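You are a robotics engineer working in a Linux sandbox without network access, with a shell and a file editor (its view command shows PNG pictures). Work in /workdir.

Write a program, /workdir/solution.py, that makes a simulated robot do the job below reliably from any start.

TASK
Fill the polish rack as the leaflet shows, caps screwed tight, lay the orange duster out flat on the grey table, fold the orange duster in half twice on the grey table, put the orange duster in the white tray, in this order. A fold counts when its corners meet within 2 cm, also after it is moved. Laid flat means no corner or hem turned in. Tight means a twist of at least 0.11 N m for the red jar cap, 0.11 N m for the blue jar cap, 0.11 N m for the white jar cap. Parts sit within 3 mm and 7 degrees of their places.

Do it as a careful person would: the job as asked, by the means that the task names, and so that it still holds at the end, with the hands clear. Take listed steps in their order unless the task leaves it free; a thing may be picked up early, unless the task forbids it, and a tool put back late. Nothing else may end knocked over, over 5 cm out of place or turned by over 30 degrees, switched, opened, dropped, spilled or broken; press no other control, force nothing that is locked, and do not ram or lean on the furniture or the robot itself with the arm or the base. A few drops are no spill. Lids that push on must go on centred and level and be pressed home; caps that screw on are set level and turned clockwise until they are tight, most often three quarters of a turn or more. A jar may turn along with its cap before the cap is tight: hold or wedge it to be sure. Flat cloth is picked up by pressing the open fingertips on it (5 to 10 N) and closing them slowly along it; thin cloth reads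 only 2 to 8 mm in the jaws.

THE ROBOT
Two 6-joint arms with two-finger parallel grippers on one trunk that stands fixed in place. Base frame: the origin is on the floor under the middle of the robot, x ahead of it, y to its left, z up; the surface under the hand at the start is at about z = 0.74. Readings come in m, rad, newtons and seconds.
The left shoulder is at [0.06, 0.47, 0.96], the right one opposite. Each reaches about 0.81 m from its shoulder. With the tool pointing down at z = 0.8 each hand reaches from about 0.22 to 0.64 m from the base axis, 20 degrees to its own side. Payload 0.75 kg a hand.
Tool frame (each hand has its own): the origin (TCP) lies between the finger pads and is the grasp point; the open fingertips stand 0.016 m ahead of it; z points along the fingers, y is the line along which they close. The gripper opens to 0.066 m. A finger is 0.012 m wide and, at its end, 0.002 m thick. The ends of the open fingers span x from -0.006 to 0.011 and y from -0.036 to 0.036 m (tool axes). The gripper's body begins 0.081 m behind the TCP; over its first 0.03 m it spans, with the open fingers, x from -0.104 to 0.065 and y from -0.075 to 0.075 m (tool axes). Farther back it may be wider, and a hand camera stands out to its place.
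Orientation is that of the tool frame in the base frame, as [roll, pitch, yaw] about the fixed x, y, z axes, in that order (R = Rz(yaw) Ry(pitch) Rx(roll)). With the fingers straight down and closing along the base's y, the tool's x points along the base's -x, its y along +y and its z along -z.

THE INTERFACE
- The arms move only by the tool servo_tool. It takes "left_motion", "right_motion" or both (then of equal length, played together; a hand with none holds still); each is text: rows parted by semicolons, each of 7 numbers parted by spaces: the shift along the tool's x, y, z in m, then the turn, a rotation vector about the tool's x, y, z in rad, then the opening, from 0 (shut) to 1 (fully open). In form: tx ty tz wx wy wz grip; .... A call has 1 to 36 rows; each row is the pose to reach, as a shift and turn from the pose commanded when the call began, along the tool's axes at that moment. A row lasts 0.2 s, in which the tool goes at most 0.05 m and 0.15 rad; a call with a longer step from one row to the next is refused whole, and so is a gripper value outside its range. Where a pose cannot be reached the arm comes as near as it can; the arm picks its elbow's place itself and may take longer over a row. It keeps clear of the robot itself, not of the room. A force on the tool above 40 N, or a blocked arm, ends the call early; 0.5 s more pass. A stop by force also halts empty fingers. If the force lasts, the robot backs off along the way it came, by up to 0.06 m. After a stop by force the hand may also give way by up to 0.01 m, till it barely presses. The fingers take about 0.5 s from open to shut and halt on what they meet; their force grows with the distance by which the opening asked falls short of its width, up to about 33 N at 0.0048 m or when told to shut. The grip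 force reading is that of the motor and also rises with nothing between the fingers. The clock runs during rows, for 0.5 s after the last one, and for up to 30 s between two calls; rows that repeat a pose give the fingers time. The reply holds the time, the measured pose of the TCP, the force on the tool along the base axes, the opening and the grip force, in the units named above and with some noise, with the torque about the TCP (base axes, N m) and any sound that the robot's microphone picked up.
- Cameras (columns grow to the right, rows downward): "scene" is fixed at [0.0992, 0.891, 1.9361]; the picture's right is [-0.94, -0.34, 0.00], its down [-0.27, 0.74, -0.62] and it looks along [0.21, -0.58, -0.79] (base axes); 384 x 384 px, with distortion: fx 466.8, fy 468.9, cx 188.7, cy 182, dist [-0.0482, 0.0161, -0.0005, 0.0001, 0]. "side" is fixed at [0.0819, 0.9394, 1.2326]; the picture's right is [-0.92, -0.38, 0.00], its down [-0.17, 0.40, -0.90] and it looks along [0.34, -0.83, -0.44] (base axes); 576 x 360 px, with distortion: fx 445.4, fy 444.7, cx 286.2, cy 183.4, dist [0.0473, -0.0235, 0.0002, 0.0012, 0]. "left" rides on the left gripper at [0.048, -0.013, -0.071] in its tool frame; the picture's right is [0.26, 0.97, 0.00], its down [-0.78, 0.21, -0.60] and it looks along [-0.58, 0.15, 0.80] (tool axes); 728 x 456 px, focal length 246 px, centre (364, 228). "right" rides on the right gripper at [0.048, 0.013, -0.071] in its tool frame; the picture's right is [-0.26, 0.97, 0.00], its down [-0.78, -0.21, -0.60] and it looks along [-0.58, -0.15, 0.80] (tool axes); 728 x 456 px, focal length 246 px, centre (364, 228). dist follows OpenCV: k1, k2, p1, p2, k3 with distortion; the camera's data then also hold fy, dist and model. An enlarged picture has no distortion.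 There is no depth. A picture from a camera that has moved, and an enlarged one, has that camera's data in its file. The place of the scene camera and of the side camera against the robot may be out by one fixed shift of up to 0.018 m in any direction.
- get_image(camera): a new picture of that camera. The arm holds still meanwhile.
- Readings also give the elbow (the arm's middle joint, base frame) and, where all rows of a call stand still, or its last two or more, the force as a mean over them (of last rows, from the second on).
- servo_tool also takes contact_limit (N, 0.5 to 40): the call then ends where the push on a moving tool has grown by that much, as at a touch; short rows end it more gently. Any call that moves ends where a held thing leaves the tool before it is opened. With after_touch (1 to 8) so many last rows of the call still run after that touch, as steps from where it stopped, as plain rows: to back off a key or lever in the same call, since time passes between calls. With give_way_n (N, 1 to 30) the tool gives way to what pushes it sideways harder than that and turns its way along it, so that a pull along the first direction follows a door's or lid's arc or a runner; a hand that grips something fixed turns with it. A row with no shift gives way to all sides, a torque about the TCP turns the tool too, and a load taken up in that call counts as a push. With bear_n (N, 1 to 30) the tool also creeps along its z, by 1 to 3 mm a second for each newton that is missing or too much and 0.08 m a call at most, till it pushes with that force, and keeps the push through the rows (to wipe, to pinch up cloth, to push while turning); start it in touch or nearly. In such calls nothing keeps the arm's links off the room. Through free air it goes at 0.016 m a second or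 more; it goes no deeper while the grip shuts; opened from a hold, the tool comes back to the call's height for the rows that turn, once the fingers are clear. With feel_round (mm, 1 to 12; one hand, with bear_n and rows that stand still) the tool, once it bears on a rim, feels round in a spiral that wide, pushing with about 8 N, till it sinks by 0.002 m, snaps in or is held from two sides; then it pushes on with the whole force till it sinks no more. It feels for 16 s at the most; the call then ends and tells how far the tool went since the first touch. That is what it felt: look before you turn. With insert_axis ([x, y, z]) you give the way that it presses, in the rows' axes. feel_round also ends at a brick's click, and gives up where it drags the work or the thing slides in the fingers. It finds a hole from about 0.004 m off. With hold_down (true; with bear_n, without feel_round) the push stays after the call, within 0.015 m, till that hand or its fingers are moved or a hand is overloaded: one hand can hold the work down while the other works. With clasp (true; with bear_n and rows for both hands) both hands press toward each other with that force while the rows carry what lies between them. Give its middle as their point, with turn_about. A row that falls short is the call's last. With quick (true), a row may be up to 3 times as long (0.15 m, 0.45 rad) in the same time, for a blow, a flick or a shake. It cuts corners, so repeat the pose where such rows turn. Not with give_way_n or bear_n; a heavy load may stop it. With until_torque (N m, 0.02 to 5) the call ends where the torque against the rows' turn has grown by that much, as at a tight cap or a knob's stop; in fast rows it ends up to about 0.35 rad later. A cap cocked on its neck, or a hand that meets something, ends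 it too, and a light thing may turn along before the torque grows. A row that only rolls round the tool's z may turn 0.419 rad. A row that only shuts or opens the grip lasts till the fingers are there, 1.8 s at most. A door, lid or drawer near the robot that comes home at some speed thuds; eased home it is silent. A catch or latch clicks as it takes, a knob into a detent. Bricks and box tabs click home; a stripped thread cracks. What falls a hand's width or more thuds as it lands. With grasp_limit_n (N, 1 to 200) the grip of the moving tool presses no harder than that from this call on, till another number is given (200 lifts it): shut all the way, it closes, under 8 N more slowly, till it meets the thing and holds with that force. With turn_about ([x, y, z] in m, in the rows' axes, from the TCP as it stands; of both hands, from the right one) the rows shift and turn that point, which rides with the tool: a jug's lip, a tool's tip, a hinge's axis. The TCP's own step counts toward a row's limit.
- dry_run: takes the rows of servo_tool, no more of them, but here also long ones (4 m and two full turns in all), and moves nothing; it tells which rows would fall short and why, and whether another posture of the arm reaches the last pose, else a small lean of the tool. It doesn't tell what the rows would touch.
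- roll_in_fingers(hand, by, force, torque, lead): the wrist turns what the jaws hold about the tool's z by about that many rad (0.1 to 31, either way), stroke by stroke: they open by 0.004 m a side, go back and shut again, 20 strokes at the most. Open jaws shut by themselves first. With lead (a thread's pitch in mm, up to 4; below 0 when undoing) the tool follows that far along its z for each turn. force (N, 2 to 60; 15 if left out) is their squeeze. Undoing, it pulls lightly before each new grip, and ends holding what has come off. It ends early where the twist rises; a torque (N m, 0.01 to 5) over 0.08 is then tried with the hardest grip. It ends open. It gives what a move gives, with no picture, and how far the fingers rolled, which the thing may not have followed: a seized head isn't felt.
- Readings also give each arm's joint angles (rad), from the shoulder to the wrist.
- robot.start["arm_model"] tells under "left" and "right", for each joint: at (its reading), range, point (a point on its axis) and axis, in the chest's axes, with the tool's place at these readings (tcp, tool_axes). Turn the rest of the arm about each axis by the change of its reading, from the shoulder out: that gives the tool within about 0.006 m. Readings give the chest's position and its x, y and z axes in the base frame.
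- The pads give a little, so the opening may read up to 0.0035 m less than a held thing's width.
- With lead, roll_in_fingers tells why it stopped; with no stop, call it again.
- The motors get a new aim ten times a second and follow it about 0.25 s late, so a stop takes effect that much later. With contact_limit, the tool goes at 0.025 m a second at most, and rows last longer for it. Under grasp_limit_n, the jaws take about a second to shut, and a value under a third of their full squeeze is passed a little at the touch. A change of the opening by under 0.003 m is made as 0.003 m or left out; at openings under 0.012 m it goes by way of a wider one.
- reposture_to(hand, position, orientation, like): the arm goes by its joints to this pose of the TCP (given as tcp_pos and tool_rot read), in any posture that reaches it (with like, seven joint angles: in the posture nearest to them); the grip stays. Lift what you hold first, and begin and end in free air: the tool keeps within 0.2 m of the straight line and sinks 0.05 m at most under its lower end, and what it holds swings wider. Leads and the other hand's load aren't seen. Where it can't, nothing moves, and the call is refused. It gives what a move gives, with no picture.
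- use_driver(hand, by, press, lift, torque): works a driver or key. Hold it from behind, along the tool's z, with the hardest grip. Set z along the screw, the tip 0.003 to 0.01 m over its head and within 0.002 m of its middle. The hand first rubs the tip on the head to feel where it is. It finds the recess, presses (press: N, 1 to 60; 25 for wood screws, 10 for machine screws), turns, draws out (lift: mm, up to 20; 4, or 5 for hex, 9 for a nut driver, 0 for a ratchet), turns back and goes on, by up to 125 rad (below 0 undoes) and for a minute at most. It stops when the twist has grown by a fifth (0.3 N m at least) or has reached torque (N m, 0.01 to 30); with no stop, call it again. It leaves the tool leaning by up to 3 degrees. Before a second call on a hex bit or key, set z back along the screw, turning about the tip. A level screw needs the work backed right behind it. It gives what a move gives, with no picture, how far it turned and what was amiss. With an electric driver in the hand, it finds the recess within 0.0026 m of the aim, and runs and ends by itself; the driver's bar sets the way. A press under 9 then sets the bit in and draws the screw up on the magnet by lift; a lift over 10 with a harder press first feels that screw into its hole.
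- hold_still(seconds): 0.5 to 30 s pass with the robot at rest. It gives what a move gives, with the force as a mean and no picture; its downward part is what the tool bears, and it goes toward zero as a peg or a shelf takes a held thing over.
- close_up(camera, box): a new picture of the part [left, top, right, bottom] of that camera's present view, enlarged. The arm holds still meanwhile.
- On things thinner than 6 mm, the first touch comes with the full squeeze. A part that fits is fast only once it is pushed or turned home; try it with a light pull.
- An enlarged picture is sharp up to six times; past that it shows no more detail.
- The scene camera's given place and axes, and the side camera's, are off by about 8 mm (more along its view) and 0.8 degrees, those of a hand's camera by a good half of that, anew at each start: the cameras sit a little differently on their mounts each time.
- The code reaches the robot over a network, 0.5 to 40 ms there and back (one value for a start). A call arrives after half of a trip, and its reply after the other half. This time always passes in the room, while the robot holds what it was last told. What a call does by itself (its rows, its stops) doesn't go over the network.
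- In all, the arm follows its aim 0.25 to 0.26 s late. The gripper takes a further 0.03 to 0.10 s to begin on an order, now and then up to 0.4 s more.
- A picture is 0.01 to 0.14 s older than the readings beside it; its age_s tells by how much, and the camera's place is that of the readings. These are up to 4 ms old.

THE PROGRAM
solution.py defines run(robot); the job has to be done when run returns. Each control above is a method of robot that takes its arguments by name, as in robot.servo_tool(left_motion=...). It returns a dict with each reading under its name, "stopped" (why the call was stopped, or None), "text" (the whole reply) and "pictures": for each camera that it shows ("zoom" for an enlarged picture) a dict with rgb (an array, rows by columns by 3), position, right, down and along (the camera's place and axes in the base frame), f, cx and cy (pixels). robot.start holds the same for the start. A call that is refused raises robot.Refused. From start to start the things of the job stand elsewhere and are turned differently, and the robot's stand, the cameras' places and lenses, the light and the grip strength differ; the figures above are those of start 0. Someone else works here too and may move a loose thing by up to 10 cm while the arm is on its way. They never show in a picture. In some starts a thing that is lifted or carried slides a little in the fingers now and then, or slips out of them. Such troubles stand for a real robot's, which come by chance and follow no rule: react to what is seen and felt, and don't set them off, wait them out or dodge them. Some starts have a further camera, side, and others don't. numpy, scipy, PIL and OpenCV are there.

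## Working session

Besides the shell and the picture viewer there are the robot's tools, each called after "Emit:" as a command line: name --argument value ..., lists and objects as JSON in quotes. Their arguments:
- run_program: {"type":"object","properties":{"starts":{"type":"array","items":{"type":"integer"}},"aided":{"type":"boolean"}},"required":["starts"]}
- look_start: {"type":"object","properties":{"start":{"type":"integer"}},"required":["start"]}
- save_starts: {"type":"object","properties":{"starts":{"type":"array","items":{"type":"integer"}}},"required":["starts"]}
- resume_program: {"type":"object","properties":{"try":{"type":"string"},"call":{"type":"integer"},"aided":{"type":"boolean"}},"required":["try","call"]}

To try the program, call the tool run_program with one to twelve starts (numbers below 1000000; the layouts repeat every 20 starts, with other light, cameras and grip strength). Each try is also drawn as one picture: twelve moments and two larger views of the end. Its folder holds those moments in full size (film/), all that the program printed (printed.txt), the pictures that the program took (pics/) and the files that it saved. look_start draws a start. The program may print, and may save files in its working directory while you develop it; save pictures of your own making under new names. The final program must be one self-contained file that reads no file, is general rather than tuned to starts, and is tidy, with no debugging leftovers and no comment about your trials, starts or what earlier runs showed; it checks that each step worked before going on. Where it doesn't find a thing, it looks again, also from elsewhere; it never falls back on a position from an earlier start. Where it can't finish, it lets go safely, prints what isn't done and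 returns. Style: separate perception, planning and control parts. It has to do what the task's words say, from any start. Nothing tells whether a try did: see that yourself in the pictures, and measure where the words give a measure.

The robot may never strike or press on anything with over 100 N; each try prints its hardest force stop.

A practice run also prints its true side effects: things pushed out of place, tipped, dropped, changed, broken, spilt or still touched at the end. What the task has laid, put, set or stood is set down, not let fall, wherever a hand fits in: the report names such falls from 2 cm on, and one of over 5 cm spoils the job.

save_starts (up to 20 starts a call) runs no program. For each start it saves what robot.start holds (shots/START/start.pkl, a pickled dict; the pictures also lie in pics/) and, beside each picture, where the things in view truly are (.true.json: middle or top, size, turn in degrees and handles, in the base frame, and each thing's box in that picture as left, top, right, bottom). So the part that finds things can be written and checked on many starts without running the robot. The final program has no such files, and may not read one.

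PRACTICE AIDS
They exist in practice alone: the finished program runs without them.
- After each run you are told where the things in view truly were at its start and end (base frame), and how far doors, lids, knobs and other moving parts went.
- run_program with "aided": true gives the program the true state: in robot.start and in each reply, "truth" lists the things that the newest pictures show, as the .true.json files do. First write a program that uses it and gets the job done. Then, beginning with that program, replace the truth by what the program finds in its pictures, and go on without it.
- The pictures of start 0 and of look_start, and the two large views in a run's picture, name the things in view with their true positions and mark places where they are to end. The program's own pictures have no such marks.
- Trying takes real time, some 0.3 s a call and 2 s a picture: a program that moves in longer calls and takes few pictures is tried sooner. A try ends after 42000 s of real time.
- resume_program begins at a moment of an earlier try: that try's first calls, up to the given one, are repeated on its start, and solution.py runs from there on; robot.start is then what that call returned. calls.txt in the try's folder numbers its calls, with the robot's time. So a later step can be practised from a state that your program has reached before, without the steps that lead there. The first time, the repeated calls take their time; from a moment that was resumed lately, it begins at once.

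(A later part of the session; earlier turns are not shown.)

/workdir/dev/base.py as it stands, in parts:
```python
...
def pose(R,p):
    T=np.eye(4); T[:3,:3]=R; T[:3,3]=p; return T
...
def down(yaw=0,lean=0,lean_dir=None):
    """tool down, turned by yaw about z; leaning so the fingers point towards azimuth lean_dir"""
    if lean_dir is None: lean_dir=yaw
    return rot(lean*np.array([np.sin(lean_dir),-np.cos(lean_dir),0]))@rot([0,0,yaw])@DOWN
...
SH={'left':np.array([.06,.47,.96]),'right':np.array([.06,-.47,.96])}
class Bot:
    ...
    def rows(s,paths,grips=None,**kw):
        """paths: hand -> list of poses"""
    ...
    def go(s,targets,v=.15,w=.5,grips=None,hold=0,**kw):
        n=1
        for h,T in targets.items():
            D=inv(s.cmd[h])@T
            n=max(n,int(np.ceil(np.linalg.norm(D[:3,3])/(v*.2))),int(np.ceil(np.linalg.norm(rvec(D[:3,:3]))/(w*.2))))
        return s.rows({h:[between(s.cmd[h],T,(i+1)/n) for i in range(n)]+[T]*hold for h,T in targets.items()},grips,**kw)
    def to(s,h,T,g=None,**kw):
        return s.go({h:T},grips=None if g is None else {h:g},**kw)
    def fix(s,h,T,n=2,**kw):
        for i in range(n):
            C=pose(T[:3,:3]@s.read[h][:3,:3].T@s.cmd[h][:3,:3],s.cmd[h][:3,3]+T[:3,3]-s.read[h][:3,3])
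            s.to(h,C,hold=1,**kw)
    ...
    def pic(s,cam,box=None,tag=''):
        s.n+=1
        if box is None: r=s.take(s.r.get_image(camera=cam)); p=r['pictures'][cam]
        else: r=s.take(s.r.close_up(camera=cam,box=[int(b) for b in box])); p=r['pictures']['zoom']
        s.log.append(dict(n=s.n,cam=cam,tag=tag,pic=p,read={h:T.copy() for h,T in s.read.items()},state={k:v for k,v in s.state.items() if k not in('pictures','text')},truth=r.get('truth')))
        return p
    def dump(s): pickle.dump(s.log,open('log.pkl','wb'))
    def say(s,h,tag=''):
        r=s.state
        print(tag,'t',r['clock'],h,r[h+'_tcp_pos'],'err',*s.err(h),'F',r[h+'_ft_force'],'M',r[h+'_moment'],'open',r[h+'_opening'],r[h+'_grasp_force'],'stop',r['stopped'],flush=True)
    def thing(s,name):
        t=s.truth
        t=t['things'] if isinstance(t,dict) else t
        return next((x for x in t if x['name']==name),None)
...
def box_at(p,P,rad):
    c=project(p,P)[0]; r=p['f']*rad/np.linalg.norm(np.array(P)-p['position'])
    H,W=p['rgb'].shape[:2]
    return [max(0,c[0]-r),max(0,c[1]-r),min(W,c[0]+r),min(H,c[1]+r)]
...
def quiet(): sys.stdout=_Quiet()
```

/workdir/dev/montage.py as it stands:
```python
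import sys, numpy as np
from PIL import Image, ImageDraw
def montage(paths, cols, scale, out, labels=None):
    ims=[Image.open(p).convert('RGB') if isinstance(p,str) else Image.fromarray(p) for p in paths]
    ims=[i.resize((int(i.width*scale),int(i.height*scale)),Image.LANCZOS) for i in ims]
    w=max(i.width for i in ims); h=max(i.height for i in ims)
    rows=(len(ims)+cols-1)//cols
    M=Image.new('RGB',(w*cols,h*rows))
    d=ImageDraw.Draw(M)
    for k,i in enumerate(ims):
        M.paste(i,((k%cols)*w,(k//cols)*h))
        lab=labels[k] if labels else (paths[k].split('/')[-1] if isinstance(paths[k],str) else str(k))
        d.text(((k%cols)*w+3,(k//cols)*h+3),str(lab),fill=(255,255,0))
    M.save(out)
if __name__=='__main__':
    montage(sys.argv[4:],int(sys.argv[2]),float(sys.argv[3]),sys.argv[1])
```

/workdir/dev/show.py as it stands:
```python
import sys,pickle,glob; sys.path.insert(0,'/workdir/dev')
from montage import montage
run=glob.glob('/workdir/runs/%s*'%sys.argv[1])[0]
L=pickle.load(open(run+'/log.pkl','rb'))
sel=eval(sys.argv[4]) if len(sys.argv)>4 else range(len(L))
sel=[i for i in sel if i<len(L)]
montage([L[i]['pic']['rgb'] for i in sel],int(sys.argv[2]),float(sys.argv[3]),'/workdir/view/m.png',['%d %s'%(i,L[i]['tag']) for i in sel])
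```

View /workdir/view/m.png

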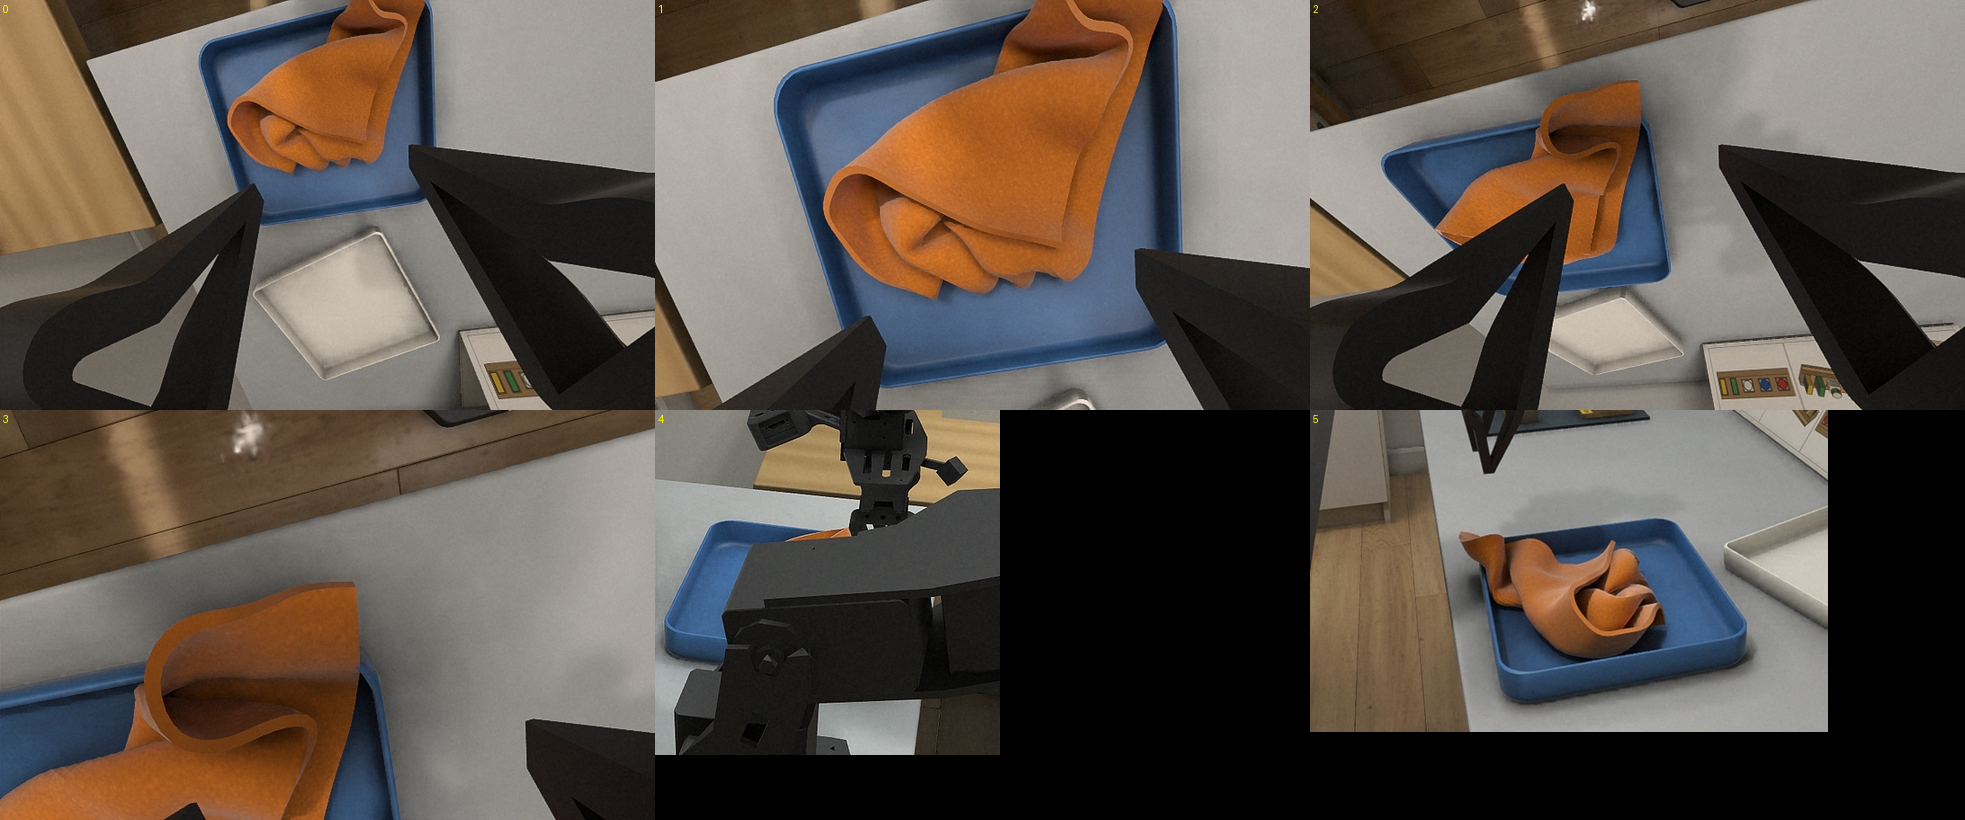

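```bash
cd /workdir; cat >> dev/base.py <<'EOF'
def cloth(b,tag='',cam='side',P=None,rad=.25,start=None):
    st=b.r.start['pictures'].get(cam) or start
    if P is not None and st is not None: b.pic(cam,box_at(st,P,rad),tag=tag)
    else: b.pic(cam,tag=tag)
    d=b.thing('orange duster')
    print(tag,'t %.0f real %.0f'%(b.state['clock'],time.time()-T0),d and (d['centre'],d['own_corners'],d['top_z'],d['lies_open'],{k:v for k,v in d.items() if k not in('centre','own_corners','top_z','lies_open','name','corners','box')}),flush=True)
    return d
T0=time.time()
EOF
cat > exp/e3.py <<'EOF'
def run(robot):
    quiet()
    b=Bot(robot); h='right'
    d=b.thing('orange duster'); print(d)
    c=np.array(d['centre']); k=np.array(d['own_corners'][3])
    b.to('left',pose(down(),[.35,.45,1.0]))
    g=k+[.006,-.010,0]
    R=down(np.radians(70))
    b.to(h,pose(R,g+[0,0,.08]),g=.6,hold=1); b.fix(h,pose(R,g+[0,0,.08]))
    b.pic(h)
    b.to(h,pose(R,g),v=.08,hold=1);b.fix(h,pose(R,g)); b.say(h); b.pic(h); cloth(b,'at',P=g,rad=.1)
    b.to(h,b.cmd[h],g=0,hold=4); b.say(h); b.pic(h); cloth(b,'closed',P=g,rad=.1)
    for z in (.1,.2,.3,.42):
        b.to(h,pose(R,[c[0],c[1]+.03,g[2]+z]),hold=1); b.say(h); cloth(b,'up')
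    b.to(h,pose(R,[.42,-.1,g[2]+.42]),hold=5); b.say(h); cloth(b,'mid'); b.pic('left'); b.pic('scene'); b.pic(h)
    b.dump()
EOF
cat dev/base.py exp/e3.py > solution.py
```

```text
(no output)
```

Emit:
run_program --starts '[7]' --aided true

```text
start 7: the program ran to its end; ended at 21 s after 26 calls; force stops 0; side effects: wash tub was pushed out of place; duster is still touched; wash tub was dropped, not set down; picture: runs/006_start7/film.png
truly, at the start (base frame, m): coarse compound jar middle [0.485, 0.348, 0.773], turned -90.0 degrees; fine compound jar middle [0.485, 0.286, 0.773], turned -90.0 degrees; finish compound jar middle [0.492, 0.459, 0.771], turned 99.0 degrees; rough sanding block middle [0.45, 0.193, 0.774], turned -90.0 degrees; smooth sanding block middle [0.45, 0.239, 0.774], turned -90.0 degrees; red jar cap middle [0.415, 0.286, 0.753], turned 90.0 degrees; blue jar cap middle [0.406, 0.444, 0.753], turned -120.0 degrees; white jar cap middle [0.43, 0.389, 0.753], turned -86.0 degrees; orange duster middle [0.408, -0.352, 0.764], its own corners [[0.422, -0.334, 0.747], [0.479, -0.415, 0.75], [0.459, -0.319, 0.789], [0.319, -0.239, 0.782]], 32% lying open; grey table top [0.648, -0.005, 0.74], turned -90.0 degrees; linen tray top [0.708, -0.382, 0.744], turned -71.0 degrees; blue dish middle [0.435, -0.36, 0.755], turned -92.0 degrees; hard rubber board middle [0.51, 0.305, 0.743], turned -90.0 degrees
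truly, at the end (base frame, m): coarse compound jar middle [0.485, 0.348, 0.773], turned -90.0 degrees; fine compound jar middle [0.485, 0.286, 0.773], turned -90.0 degrees; finish compound jar middle [0.492, 0.459, 0.771], turned 99.0 degrees; rough sanding block middle [0.45, 0.193, 0.774], turned -90.0 degrees; smooth sanding block middle [0.45, 0.239, 0.774], turned -90.0 degrees; red jar cap middle [0.415, 0.286, 0.753], turned 90.0 degrees; blue jar cap middle [0.406, 0.444, 0.753], turned -120.0 degrees; white jar cap middle [0.43, 0.389, 0.753], turned -86.0 degrees; orange duster middle [0.398, -0.29, 1.013], its own corners [[0.394, -0.263, 0.941], [0.383, -0.271, 0.829], [0.437, -0.333, 0.979], [0.412, -0.277, 1.206]], 16% lying open; grey table top [0.648, -0.005, 0.74], turned -90.0 degrees; linen tray top [0.708, -0.382, 0.744], turned -71.0 degrees; hard rubber board middle [0.51, 0.305, 0.743], turned -90.0 degrees; beech polish rack middle [0.58, 0.305, 0.759], turned -90.0 degrees
```

```bash
cd /workdir; python3 dev/show.py 006 4 0.66; cat runs/006*/out.txt
```

```text
{'name': 'orange duster', 'centre': [0.408, -0.352, 0.764], 'corners': [[0.319, -0.239, 0.782], [0.412, -0.459, 0.781], [0.479, -0.415, 0.75], [0.371, -0.252, 0.747]], 'top_z': 0.805, 'own_corners': [[0.422, -0.334, 0.747], [0.479, -0.415, 0.75], [0.459, -0.319, 0.789], [0.319, -0.239, 0.782]], 'lies_open': 0.32}
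 t 11.8 right [0.3234, -0.2504, 0.7806] err [-1.2  2.2  4.7] [ 0.91 -0.36  0.09] F [-5.3, -4.2, 1.7] M [0.16, -0.2, -0.02] open 0.04 0.3 stop None
at t 12 real 18 ([0.408, -0.353, 0.763], [[0.422, -0.334, 0.747], [0.479, -0.415, 0.75], [0.458, -0.319, 0.789], [0.334, -0.239, 0.783]], 0.805, 0.3, {})
 t 13.6 right [0.3239, -0.2508, 0.7805] err [-0.7  1.8  4.6] [ 0.61 -0.49  0.32] F [-2.7, -2.1, -0.1] M [0.15, -0.2, 0.05] open 0.005 23.0 stop None
closed t 14 real 26 ([0.367, -0.372, 0.763], [[0.391, -0.36, 0.747], [0.42, -0.452, 0.751], [0.422, -0.354, 0.78], [0.331, -0.241, 0.785]], 0.805, 0.31, {})
 t 15.5 right [0.4033, -0.322, 0.8703] err [ -4.7  -0.  -11.7] [-0.13  1.98 -0.08] F [-0.7, 0.8, -6.9] M [0.21, -0.19, -0.08] open 0.0053 23.1 stop None
up t 16 real 34 ([0.441, -0.437, 0.815], [[0.465, -0.423, 0.799], [0.488, -0.514, 0.774], [0.498, -0.426, 0.828], [0.41, -0.314, 0.876]], 0.886, 0.31, {})
 t 17.0 right [0.4051, -0.3227, 0.9685] err [ -2.9  -0.7 -13.5] [-0.11  2.03 -0.08] F [0.0, 0.3, -8.2] M [0.26, -0.13, -0.02] open 0.0053 22.7 stop None
up t 17 real 41 ([0.447, -0.425, 0.854], [[0.492, -0.42, 0.834], [0.47, -0.504, 0.766], [0.504, -0.415, 0.859], [0.409, -0.321, 0.974]], 0.98, 0.3, {})
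 t 18.6 right [0.4095, -0.3222, 1.0736] err [ 1.5 -0.2 -8.4] [ 0.13  1.21 -0.01] F [-2.3, -0.5, -6.4] M [0.14, -0.2, 0.02] open 0.0028 22.8 stop None
up t 19 real 47 ([0.395, -0.347, 0.888], [[0.399, -0.331, 0.816], [0.373, -0.351, 0.747], [0.46, -0.375, 0.859], [0.412, -0.319, 1.08]], 1.083, 0.16, {})
 t 20.1 right [0.4081, -0.3247, 1.2028] err [ 0.1 -2.7  0.8] [0.55 0.02 0.11] F [-10.9, -4.4, -12.0] M [0.08, -0.25, -0.01] open 0.0028 22.8 stop None
up t 20 real 52 ([0.392, -0.341, 1.015], [[0.398, -0.321, 0.94], [0.355, -0.318, 0.833], [0.445, -0.372, 0.983], [0.41, -0.321, 1.208]], 1.212, 0.14, {})
 t 21.0 right [0.4102, -0.2797, 1.2009] err [  -9.8 -179.7   -1.1] [ 0.85 -0.33  0.11] F [-8.6, -5.0, -9.4] M [0.06, -0.17, -0.02] open 0.0028 23.0 stop None
mid t 21 real 55 ([0.399, -0.291, 1.013], [[0.395, -0.267, 0.941], [0.385, -0.278, 0.828], [0.437, -0.332, 0.98], [0.412, -0.277, 1.206]], 1.21, 0.16, {})
```

View /workdir/view/m.png

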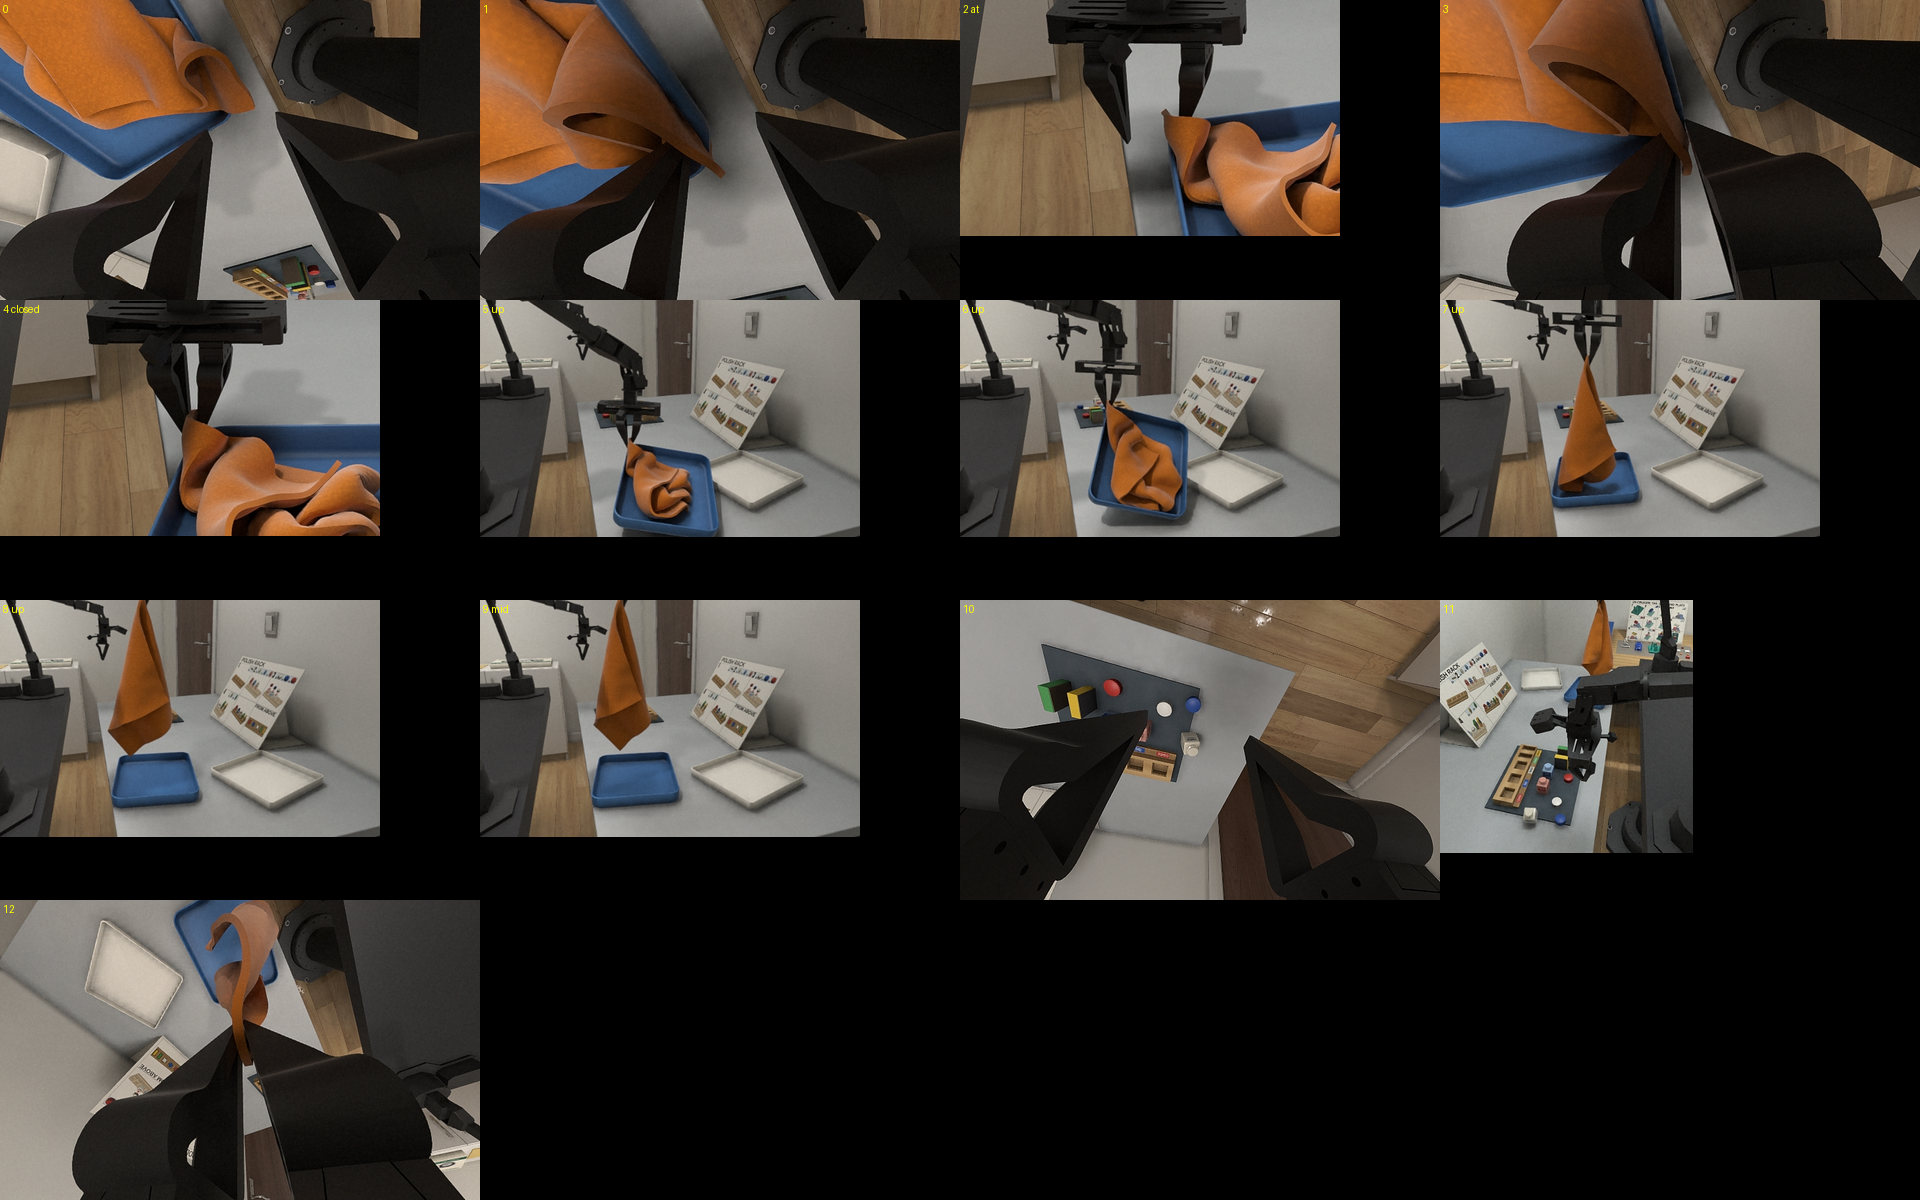

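```bash
cd /workdir; cat >> dev/base.py <<'EOF'
def wrist_d(h,T): return np.linalg.norm(T[:3,3]-.2*T[:3,2]-SH[h])
def azim(h,p): return np.arctan2(p[1]-SH[h][1],p[0]-SH[h][0])
def reach(h,p,yaw=None,lean=0,own=False,lim=.585):
    """lean outwards (radially, or about the closing axis if own) until reachable"""
    p=np.array(p,float); a=azim(h,p)
    if yaw is None: yaw=a
    for l in np.arange(lean,1.9,.01):
        T=pose(down(yaw,l,yaw if own else a),p)
        if wrist_d(h,T)<lim: return T
    raise ValueError('unreachable %s %s'%(h,p))
def tip(T,d=.016):
    T=T.copy(); T[:3,3]-=d*T[:3,2]; return T
def top(b,P,tag='',rad=.3):
    b.r.start.setdefault('pictures',{})
    return cloth(b,tag,cam='scene')
EOF
cat > exp/e4.py <<'EOF'
def run(robot):
    quiet()
    b=Bot(robot); h='right'
    d=b.thing('orange duster'); print(d)
    c=np.array(d['centre']); k=np.array(d['own_corners'][3]); tb=np.array(b.thing('grey table')['top'])
    b.to('left',pose(down(),[.25,.55,1.0]),v=.24)
    g=k+[.008,-.012,.009]
    R=down(np.radians(70))
    b.to(h,pose(R,g+[0,0,.05]),g=.6,hold=1,v=.24,w=.7)
    b.to(h,pose(R,g),v=.08,hold=1);b.fix(h,pose(R,g)); b.say(h); b.pic(h)
    b.to(h,b.cmd[h],g=0,hold=1); b.say(h); b.pic(h)
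    b.to(h,pose(R,g+[0.02,-.02,.08])); b.say(h); cloth(b,'up')
    b.to(h,reach(h,[c[0],c[1]+.03,1.19],yaw=1.2,lean=.6)); b.say(h); cloth(b,'up')
    y=tb[1]+.01
    b.to(h,reach(h,[tb[0]-.08,y-.03,1.17],lean=1.),hold=3); b.say(h); cloth(b,'mid'); b.pic('scene'); b.pic(h)
    b.to(h,b.cmd[h]); print('resume at',b.n)
    P=[reach(h,[tb[0]-.08-.25*s**1.3,y-.03,1.17-.40*s],lean=1-.5*s) for s in np.linspace(0,1,25)[1:]]
    b.rows({h:P[:12]}); cloth(b,'half'); 
    b.rows({h:P[12:]}); b.say(h); cloth(b,'laid'); 
    b.to(h,b.cmd[h],g=.6,hold=1)
    b.to(h,reach(h,[tb[0]-.25,y-.05,1.0]),g=1); cloth(b,'free'); b.pic('scene'); b.pic(h)
    b.dump()
EOF
cat dev/base.py exp/e4.py > solution.py
```

```text
(no output)
```

Emit:
run_program --starts '[7,10]' --aided true

```text
start 7: the program ran to its end; ended at 27 s after 26 calls; force stops 0; side effects: none; picture: runs/007_start7/film.png
truly, at the start (base frame, m): coarse compound jar middle [0.485, 0.348, 0.773], turned -90.0 degrees; fine compound jar middle [0.485, 0.286, 0.773], turned -90.0 degrees; finish compound jar middle [0.492, 0.459, 0.771], turned 99.0 degrees; rough sanding block middle [0.45, 0.193, 0.774], turned -90.0 degrees; smooth sanding block middle [0.45, 0.239, 0.774], turned -90.0 degrees; red jar cap middle [0.415, 0.286, 0.753], turned 90.0 degrees; blue jar cap middle [0.406, 0.444, 0.753], turned -120.0 degrees; white jar cap middle [0.43, 0.389, 0.753], turned -86.0 degrees; orange duster middle [0.408, -0.352, 0.764], its own corners [[0.422, -0.334, 0.747], [0.479, -0.415, 0.75], [0.459, -0.319, 0.789], [0.319, -0.239, 0.782]], 32% lying open; grey table top [0.648, -0.005, 0.74], turned -90.0 degrees; linen tray top [0.708, -0.382, 0.744], turned -71.0 degrees; blue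 dish middle [0.435, -0.36, 0.755], turned -92.0 degrees; hard rubber board middle [0.51, 0.305, 0.743], turned -90.0 degrees
truly, at the end (base frame, m): coarse compound jar middle [0.485, 0.348, 0.773], turned -90.0 degrees; fine compound jar middle [0.485, 0.286, 0.773], turned -90.0 degrees; finish compound jar middle [0.492, 0.459, 0.771], turned 99.0 degrees; rough sanding block middle [0.45, 0.193, 0.774], turned -90.0 degrees; smooth sanding block middle [0.45, 0.239, 0.774], turned -90.0 degrees; red jar cap middle [0.415, 0.286, 0.753], turned 90.0 degrees; blue jar cap middle [0.406, 0.444, 0.753], turned -120.0 degrees; white jar cap middle [0.43, 0.389, 0.753], turned -86.0 degrees; orange duster middle [0.471, -0.047, 0.751], its own corners [[0.42, 0.027, 0.743], [0.625, -0.004, 0.743], [0.407, -0.083, 0.743], [0.303, -0.006, 0.743]], 57% lying open; grey table top [0.648, -0.005, 0.74], turned -90.0 degrees; linen tray top [0.708, -0.382, 0.744], turned -71.0 degrees; blue dish middle [0.435, -0.36, 0.755], turned -91.0 degrees; hard rubber board middle [0.51, 0.305, 0.743], turned -90.0 degrees

start 10: the program ran to its end; ended at 27 s after 26 calls; force stops 0; side effects: none; picture: runs/007_start10/film.png
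truly, at the start (base frame, m): coarse compound jar middle [0.435, 0.398, 0.773], turned -90.0 degrees; fine compound jar middle [0.435, 0.336, 0.773], turned -90.0 degrees; finish compound jar middle [0.435, 0.46, 0.773], turned -90.0 degrees; rough sanding block middle [0.4, 0.243, 0.774], turned -90.0 degrees; smooth sanding block middle [0.4, 0.289, 0.774], turned -90.0 degrees; red jar cap middle [0.365, 0.336, 0.753], turned 90.0 degrees; blue jar cap middle [0.366, 0.486, 0.753], turned 161.0 degrees; white jar cap middle [0.365, 0.398, 0.753], turned 90.0 degrees; orange duster middle [0.376, -0.31, 0.764], its own corners [[0.391, -0.293, 0.747], [0.445, -0.376, 0.75], [0.428, -0.279, 0.789], [0.291, -0.194, 0.782]], 32% lying open; grey table top [0.598, 0.045, 0.74], turned -90.0 degrees; linen tray top [0.659, -0.329, 0.744], turned -84.0 degrees; hard rubber board middle [0.46, 0.355, 0.743], turned -90.0 degrees; beech polish rack middle [0.53, 0.355, 0.759], turned -90.0 degrees; blue dish middle [0.403, -0.318, 0.755], turned -94.0 degrees
truly, at the end (base frame, m): coarse compound jar middle [0.435, 0.398, 0.773], turned -90.0 degrees; fine compound jar middle [0.435, 0.336, 0.773], turned -90.0 degrees; finish compound jar middle [0.435, 0.46, 0.773], turned -90.0 degrees; rough sanding block middle [0.4, 0.243, 0.774], turned -90.0 degrees; smooth sanding block middle [0.4, 0.289, 0.774], turned -90.0 degrees; red jar cap middle [0.365, 0.336, 0.753], turned 90.0 degrees; blue jar cap middle [0.366, 0.486, 0.753], turned 161.0 degrees; white jar cap middle [0.365, 0.398, 0.753], turned 90.0 degrees; orange duster middle [0.408, 0.026, 0.753], its own corners [[0.427, 0.074, 0.761], [0.467, -0.02, 0.743], [0.408, -0.045, 0.743], [0.243, 0.032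, 0.743]], 43% lying open; grey table top [0.598, 0.045, 0.74], turned -90.0 degrees; linen tray top [0.659, -0.329, 0.744], turned -84.0 degrees; hard rubber board middle [0.46, 0.355, 0.743], turned -90.0 degrees; blue dish middle [0.379, -0.302, 0.755], turned -88.0 degrees; beech polish rack middle [0.53, 0.355, 0.759], turned -90.0 degrees
```

```bash
cd /workdir; python3 dev/show.py 007_start7 4 0.66; cat runs/007*/out.txt
```

```text
{'name': 'orange duster', 'centre': [0.376, -0.31, 0.764], 'corners': [[0.291, -0.194, 0.782], [0.376, -0.417, 0.781], [0.445, -0.376, 0.75], [0.343, -0.209, 0.747]], 'top_z': 0.805, 'own_corners': [[0.391, -0.293, 0.747], [0.445, -0.376, 0.75], [0.428, -0.279, 0.789], [0.291, -0.194, 0.782]], 'lies_open': 0.32}
 t 8.1 right [0.2982, -0.2075, 0.7891] err [2.7 3.6 5.3] [ 0.97 -0.51  0.03] F [1.0, 1.9, 2.5] M [-0.1, 0.16, -0.02] open 0.04 0.0 stop None
 t 9.3 right [0.2988, -0.2085, 0.7886] err [3.3 2.6 4.8] [ 0.79 -0.69  0.21] F [1.3, -0.5, 2.0] M [-0.02, 0.05, 0.03] open 0.0026 32.7 stop None
 t 10.6 right [0.3163, -0.2268, 0.8633] err [-2.7 -0.8 -7.7] [-0.69  0.96  0.1 ] F [-0.9, -0.4, -5.1] M [0.14, -0.17, 0.05] open 0.0026 33.2 stop None
up t 11 real 22 ([0.359, -0.301, 0.775], [[0.369, -0.279, 0.747], [0.428, -0.356, 0.75], [0.395, -0.255, 0.778], [0.319, -0.214, 0.87]], 0.873, 0.26, {})
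 t 13.4 right [0.3775, -0.2798, 1.1822] err [ 1.5  0.2 -7.8] [-0.1   1.09  0.16] F [1.6, 0.6, -4.6] M [0.13, -0.14, 0.01] open 0.0026 33.2 stop None
up t 13 real 34 ([0.379, -0.289, 0.994], [[0.449, -0.211, 0.946], [0.329, -0.285, 0.806], [0.456, -0.325, 0.964], [0.376, -0.27, 1.195]], 1.195, 0.17, {})
 t 17.0 right [0.5168, 0.0207, 1.1739] err [-1.2 -4.3  3.9] [-0.19 -0.03 -0.03] F [-10.4, -11.8, -6.3] M [-0.15, -0.04, 0.03] open 0.0026 32.7 stop None
mid t 17 real 46 ([0.525, 0.033, 0.985], [[0.513, 0.084, 0.947], [0.53, 0.0, 0.8], [0.537, -0.02, 0.922], [0.512, 0.022, 1.19]], 1.19, 0.16, {})
resume at 17
half t 21 real 59 ([0.444, 0.031, 0.793], [[0.432, 0.073, 0.763], [0.483, -0.016, 0.743], [0.411, -0.051, 0.743], [0.418, 0.029, 0.97]], 0.97, 0.24, {})
 t 23.7 right [0.2713, 0.0269, 0.7789] err [3.3 1.9 8.9] [ 0.76 -0.41 -0.47] F [1.0, 2.0, 2.7] M [-0.25, 0.09, -0.09] open 0.0026 33.4 stop None
laid t 24 real 70 ([0.407, 0.027, 0.755], [[0.427, 0.074, 0.761], [0.467, -0.02, 0.743], [0.408, -0.045, 0.744], [0.27, 0.035, 0.792]], 0.792, 0.42, {})
free t 27 real 76 ([0.408, 0.026, 0.753], [[0.427, 0.074, 0.761], [0.467, -0.02, 0.743], [0.408, -0.045, 0.743], [0.243, 0.032, 0.743]], 0.775, 0.43, {})
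{'name': 'orange duster', 'centre': [0.408, -0.352, 0.764], 'corners': [[0.319, -0.239, 0.782], [0.412, -0.459, 0.781], [0.479, -0.415, 0.75], [0.371, -0.252, 0.747]], 'top_z': 0.805, 'own_corners': [[0.422, -0.334, 0.747], [0.479, -0.415, 0.75], [0.459, -0.319, 0.789], [0.319, -0.239, 0.782]], 'lies_open': 0.32}
 t 8.4 right [0.327, -0.2508, 0.7907] err [2.8 2.9 6.2] [ 0.93 -0.8  -0.02] F [-0.2, 0.0, 2.1] M [0.03, -0.06, -0.02] open 0.04 0.0 stop None
 t 9.5 right [0.3269, -0.2509, 0.7905] err [2.7 2.8 6. ] [ 0.93 -0.8  -0.02] F [-0.7, -1.5, 3.3] M [0.11, -0.19, -0.01] open 0.0053 22.9 stop None
 t 10.8 right [0.3415, -0.2713, 0.8633] err [-5.5 -0.3 -7.7] [-0.62  1.3  -0.02] F [-0.9, 0.3, -5.7] M [0.08, -0.23, 0.02] open 0.0037 22.6 stop None
up t 11 real 24 ([0.405, -0.352, 0.773], [[0.421, -0.334, 0.747], [0.479, -0.413, 0.75], [0.444, -0.308, 0.778], [0.343, -0.264, 0.854]], 0.863, 0.29, {})
 t 13.7 right [0.4099, -0.3221, 1.1806] err [ 1.9 -0.1 -9.4] [ 0.19  1.53 -0.07] F [-0.2, 1.1, -5.3] M [0.09, -0.18, 0.02] open 0.0031 23.0 stop None
up t 14 real 35 ([0.415, -0.33, 0.982], [[0.391, -0.279, 0.93], [0.413, -0.332, 0.792], [0.429, -0.446, 0.959], [0.417, -0.312, 1.171]], 1.174, 0.17, {})
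 t 17.2 right [0.57, -0.0272, 1.1714] err [ 2.  -2.2  1.4] [ 0.06  0.58 -0.  ] F [-5.4, -5.4, -0.2] M [-0.19, 0.15, -0.03] open 0.0028 23.1 stop None
mid t 17 real 48 ([0.589, -0.024, 0.975], [[0.569, -0.042, 0.94], [0.638, -0.021, 0.789], [0.501, -0.021, 0.918], [0.585, -0.015, 1.166]], 1.171, 0.17, {})
resume at 17
half t 21 real 62 ([0.52, -0.047, 0.791], [[0.432, 0.019, 0.743], [0.628, 0.005, 0.745], [0.433, -0.076, 0.744], [0.479, -0.013, 0.942]], 0.95, 0.38, {})
 t 23.8 right [0.3221, -0.0225, 0.7792] err [4.1 2.5 9.2] [ 0.54 -0.22 -0.23] F [1.0, 2.3, 3.9] M [-0.25, 0.12, -0.02] open 0.0028 22.9 stop None
laid t 24 real 71 ([0.47, -0.047, 0.752], [[0.42, 0.027, 0.743], [0.626, -0.005, 0.743], [0.407, -0.083, 0.743], [0.329, -0.01, 0.767]], 0.776, 0.56, {})
free t 27 real 79 ([0.471, -0.047, 0.751], [[0.42, 0.027, 0.743], [0.625, -0.004, 0.743], [0.407, -0.083, 0.743], [0.303, -0.006, 0.743]], 0.774, 0.57, {})
```

View /workdir/view/m.png

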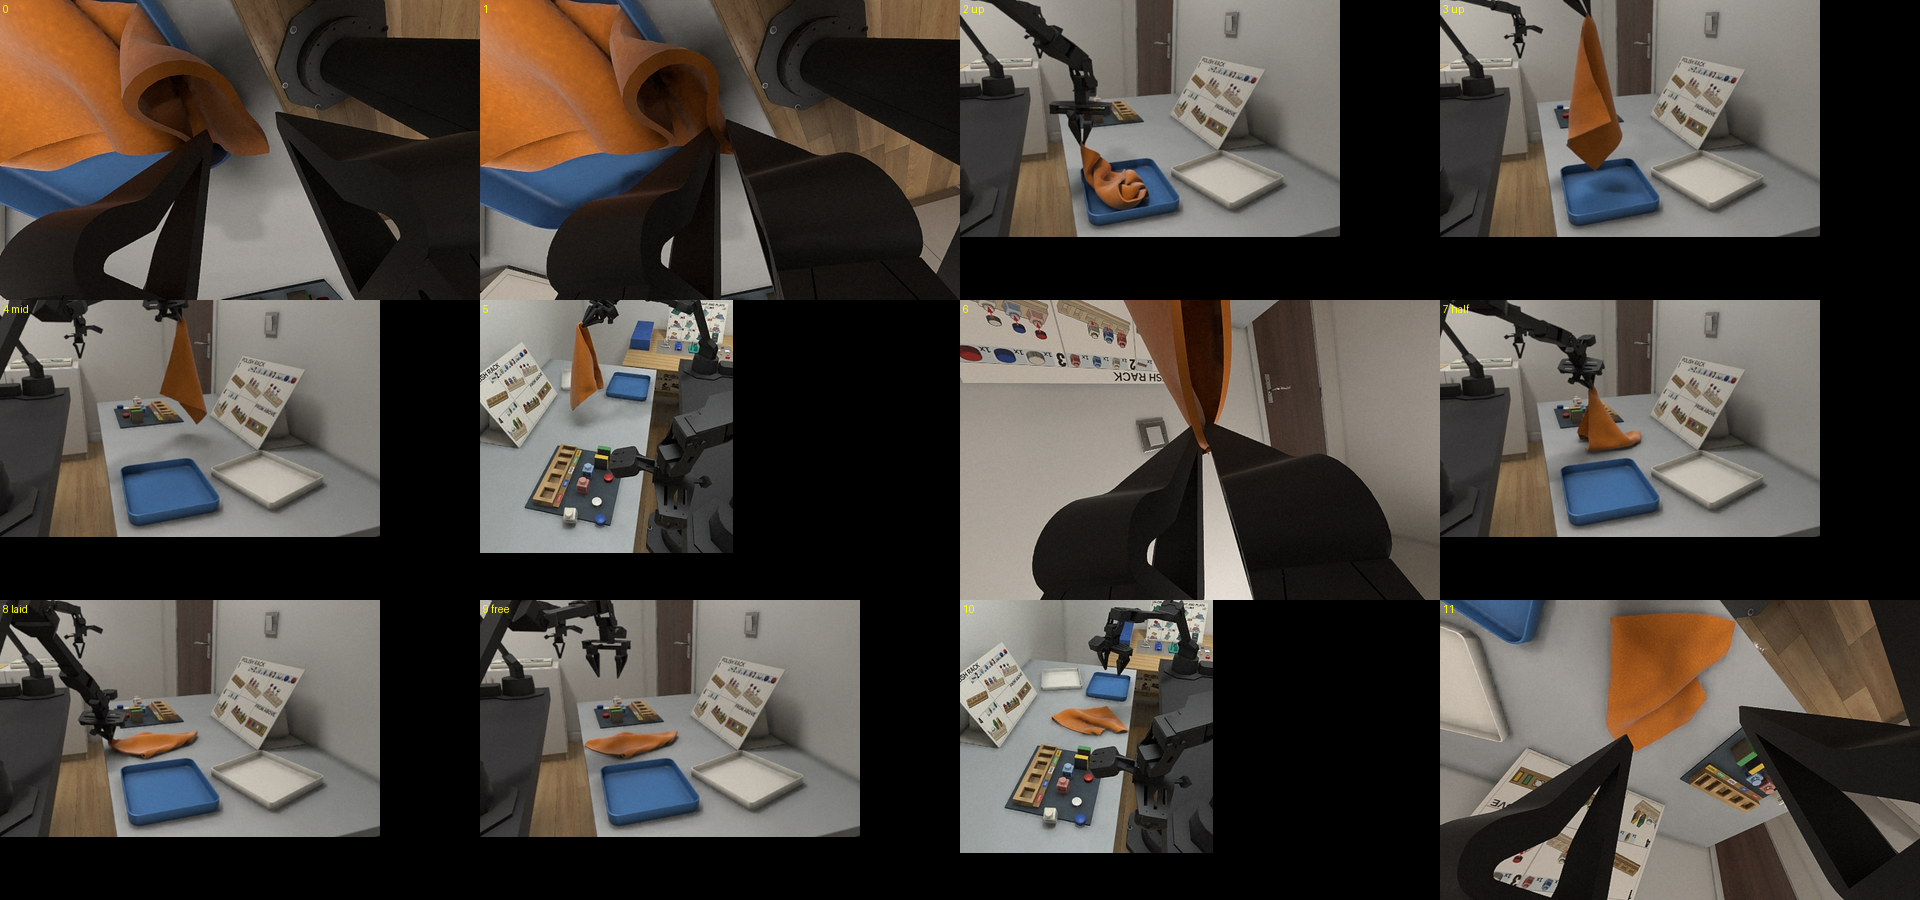

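```bash
cd /workdir; cat >> dev/base.py <<'EOF'
def wrap(a): return (a+np.pi)%(2*np.pi)-np.pi
def corners(b,tag='',cam='side'):
    for c in (cam,'scene','left','right'):
        d=cloth(b,tag,cam=c)
        if d: return np.array(d['own_corners'])
EOF
cat > exp/e5.py <<'EOF'
def run(robot):
    quiet()
    b=Bot(robot); h='right'
    d=b.thing('orange duster'); print(d)
    c=np.array(d['centre']); k=np.array(d['own_corners'][3]); tb=np.array(b.thing('grey table')['top'])
    A=np.array([.35,-.17,1.2]); az=azim('left',A); u=np.array([np.cos(az),np.sin(az),0])
    L=pose(down(az,1.0),A-.2*u-[0,0,.2])
    b.to('left',pose(down(az,.5),[.28,.2,1.0]),v=.24)
    g=k+[.008,-.012,.011]
    R=down(np.radians(70))
    b.to(h,pose(R,g+[0,0,.05]),g=.6,hold=1,v=.24,w=.7)
    b.to(h,pose(R,g),v=.08,hold=1);b.fix(h,pose(R,g)); b.say(h)
    b.to(h,b.cmd[h],g=0,hold=1); b.say(h)
    b.to(h,pose(R,g+[0.02,-.02,.12]))
    b.to(h,pose(R,[c[0]-.03,c[1]+.05,1.2]),v=.2); b.say(h)
    b.go({h:pose(R,A),'left':L},hold=4); 
    for yaw in (70,20,-30,-80):
        b.to(h,pose(down(np.radians(yaw)),A),w=.7,hold=3)
        K=corners(b,'yaw %d'%yaw,'left'); b.pic('right')
    off=K[[0,2],:2]-A[:2]; i=[0,2][np.argmax(np.linalg.norm(off,axis=1))]
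    turn=wrap(az+np.pi-np.arctan2(*(K[i,:2]-A[:2])[::-1]))
    yaw=np.radians(-80)+turn
    if yaw<-1.9: yaw+=2*np.pi
    print('turn',np.degrees(turn),np.degrees(yaw))
    for y in np.linspace(np.radians(-80),yaw,4)[1:]: b.to(h,pose(down(y),A),w=.7)
    b.to(h,b.cmd[h],hold=5)
    K=corners(b,'turned','left'); b.pic('right')
    B=K[i]+.008*u+[0,0,.015]
    RL=down(az,1.3)
    b.to('left',pose(RL,B-.08*RL[:,2]),hold=1); K=corners(b,'near','left')
    B=K[i]+.008*u+[0,0,.015]
    b.to('left',pose(RL,B),v=.08); b.fix('left',pose(RL,B),1); corners(b,'at','left')
    b.to('left',b.cmd['left'],g=0,hold=1); b.say('left'); corners(b,'shut','left'); b.pic('side')
    b.to('left',b.cmd['left']); print('resume at',b.n)
    b.dump()
EOF
cat dev/base.py exp/e5.py > solution.py
```

```text
(no output)
```

Emit:
run_program --starts '[7,10]' --aided true

```text
start 7: the program ran to its end; ended at 41 s after 36 calls; force stops 0; side effects: duster is still touched; picture: runs/008_start7/film.png
truly, at the start (base frame, m): coarse compound jar middle [0.485, 0.348, 0.773], turned -90.0 degrees; fine compound jar middle [0.485, 0.286, 0.773], turned -90.0 degrees; finish compound jar middle [0.492, 0.459, 0.771], turned 99.0 degrees; rough sanding block middle [0.45, 0.193, 0.774], turned -90.0 degrees; smooth sanding block middle [0.45, 0.239, 0.774], turned -90.0 degrees; red jar cap middle [0.415, 0.286, 0.753], turned 90.0 degrees; blue jar cap middle [0.406, 0.444, 0.753], turned -120.0 degrees; white jar cap middle [0.43, 0.389, 0.753], turned -86.0 degrees; orange duster middle [0.408, -0.352, 0.764], its own corners [[0.422, -0.334, 0.747], [0.479, -0.415, 0.75], [0.459, -0.319, 0.789], [0.319, -0.239, 0.782]], 32% lying open; grey table top [0.648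, -0.005, 0.74], turned -90.0 degrees; linen tray top [0.708, -0.382, 0.744], turned -71.0 degrees; blue dish middle [0.435, -0.36, 0.755], turned -92.0 degrees; hard rubber board middle [0.51, 0.305, 0.743], turned -90.0 degrees
truly, at the end (base frame, m): coarse compound jar middle [0.485, 0.348, 0.773], turned -90.0 degrees; fine compound jar middle [0.485, 0.286, 0.773], turned -90.0 degrees; finish compound jar middle [0.492, 0.459, 0.771], turned 99.0 degrees; rough sanding block middle [0.45, 0.193, 0.774], turned -90.0 degrees; smooth sanding block middle [0.45, 0.239, 0.774], turned -90.0 degrees; red jar cap middle [0.415, 0.286, 0.753], turned 90.0 degrees; blue jar cap middle [0.406, 0.444, 0.753], turned -120.0 degrees; white jar cap middle [0.43, 0.389, 0.753], turned -86.0 degrees; orange duster middle [0.37, -0.216, 1.002], its own corners [[0.308, -0.217, 0.928], [0.41, -0.215, 0.818], [0.282, -0.225, 0.979], [0.348, -0.195, 1.195]], 16% lying open; grey table top [0.648, -0.005, 0.74], turned -90.0 degrees; linen tray top [0.708, -0.382, 0.744], turned -71.0 degrees; blue dish middle [0.435, -0.36, 0.755], turned -92.0 degrees

start 10: the program ran to its end; ended at 41 s after 36 calls; force stops 0; side effects: duster is still touched; picture: runs/008_start10/film.png
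truly, at the start (base frame, m): coarse compound jar middle [0.435, 0.398, 0.773], turned -90.0 degrees; fine compound jar middle [0.435, 0.336, 0.773], turned -90.0 degrees; finish compound jar middle [0.435, 0.46, 0.773], turned -90.0 degrees; rough sanding block middle [0.4, 0.243, 0.774], turned -90.0 degrees; smooth sanding block middle [0.4, 0.289, 0.774], turned -90.0 degrees; red jar cap middle [0.365, 0.336, 0.753], turned 90.0 degrees; blue jar cap middle [0.366, 0.486, 0.753], turned 161.0 degrees; white jar cap middle [0.365, 0.398, 0.753], turned 90.0 degrees; orange duster middle [0.376, -0.31, 0.764], its own corners [[0.391, -0.293, 0.747], [0.445, -0.376, 0.75], [0.428, -0.279, 0.789], [0.291, -0.194, 0.782]], 32% lying open; grey table top [0.598, 0.045, 0.74], turned -90.0 degrees; linen tray top [0.659, -0.329, 0.744], turned -84.0 degrees; hard rubber board middle [0.46, 0.355, 0.743], turned -90.0 degrees; beech polish rack middle [0.53, 0.355, 0.759], turned -90.0 degrees; blue dish middle [0.403, -0.318, 0.755], turned -94.0 degrees
truly, at the end (base frame, m): coarse compound jar middle [0.435, 0.398, 0.773], turned -90.0 degrees; fine compound jar middle [0.435, 0.336, 0.773], turned -90.0 degrees; finish compound jar middle [0.435, 0.46, 0.773], turned -90.0 degrees; rough sanding block middle [0.4, 0.243, 0.774], turned -90.0 degrees; smooth sanding block middle [0.4, 0.289, 0.774], turned -90.0 degrees; red jar cap middle [0.365, 0.336, 0.753], turned 90.0 degrees; blue jar cap middle [0.366, 0.486, 0.753], turned 161.0 degrees; white jar cap middle [0.365, 0.398, 0.753], turned 90.0 degrees; orange duster middle [0.367, -0.195, 0.998], its own corners [[0.359, -0.121, 0.935], [0.383, -0.24, 0.812], [0.358, -0.091, 0.98], [0.343, -0.186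, 1.2]], 16% lying open; grey table top [0.598, 0.045, 0.74], turned -90.0 degrees; linen tray top [0.659, -0.329, 0.744], turned -84.0 degrees; blue dish middle [0.403, -0.318, 0.755], turned -94.0 degrees; white tray middle [0.659, -0.329, 0.752], turned -84.0 degrees
```

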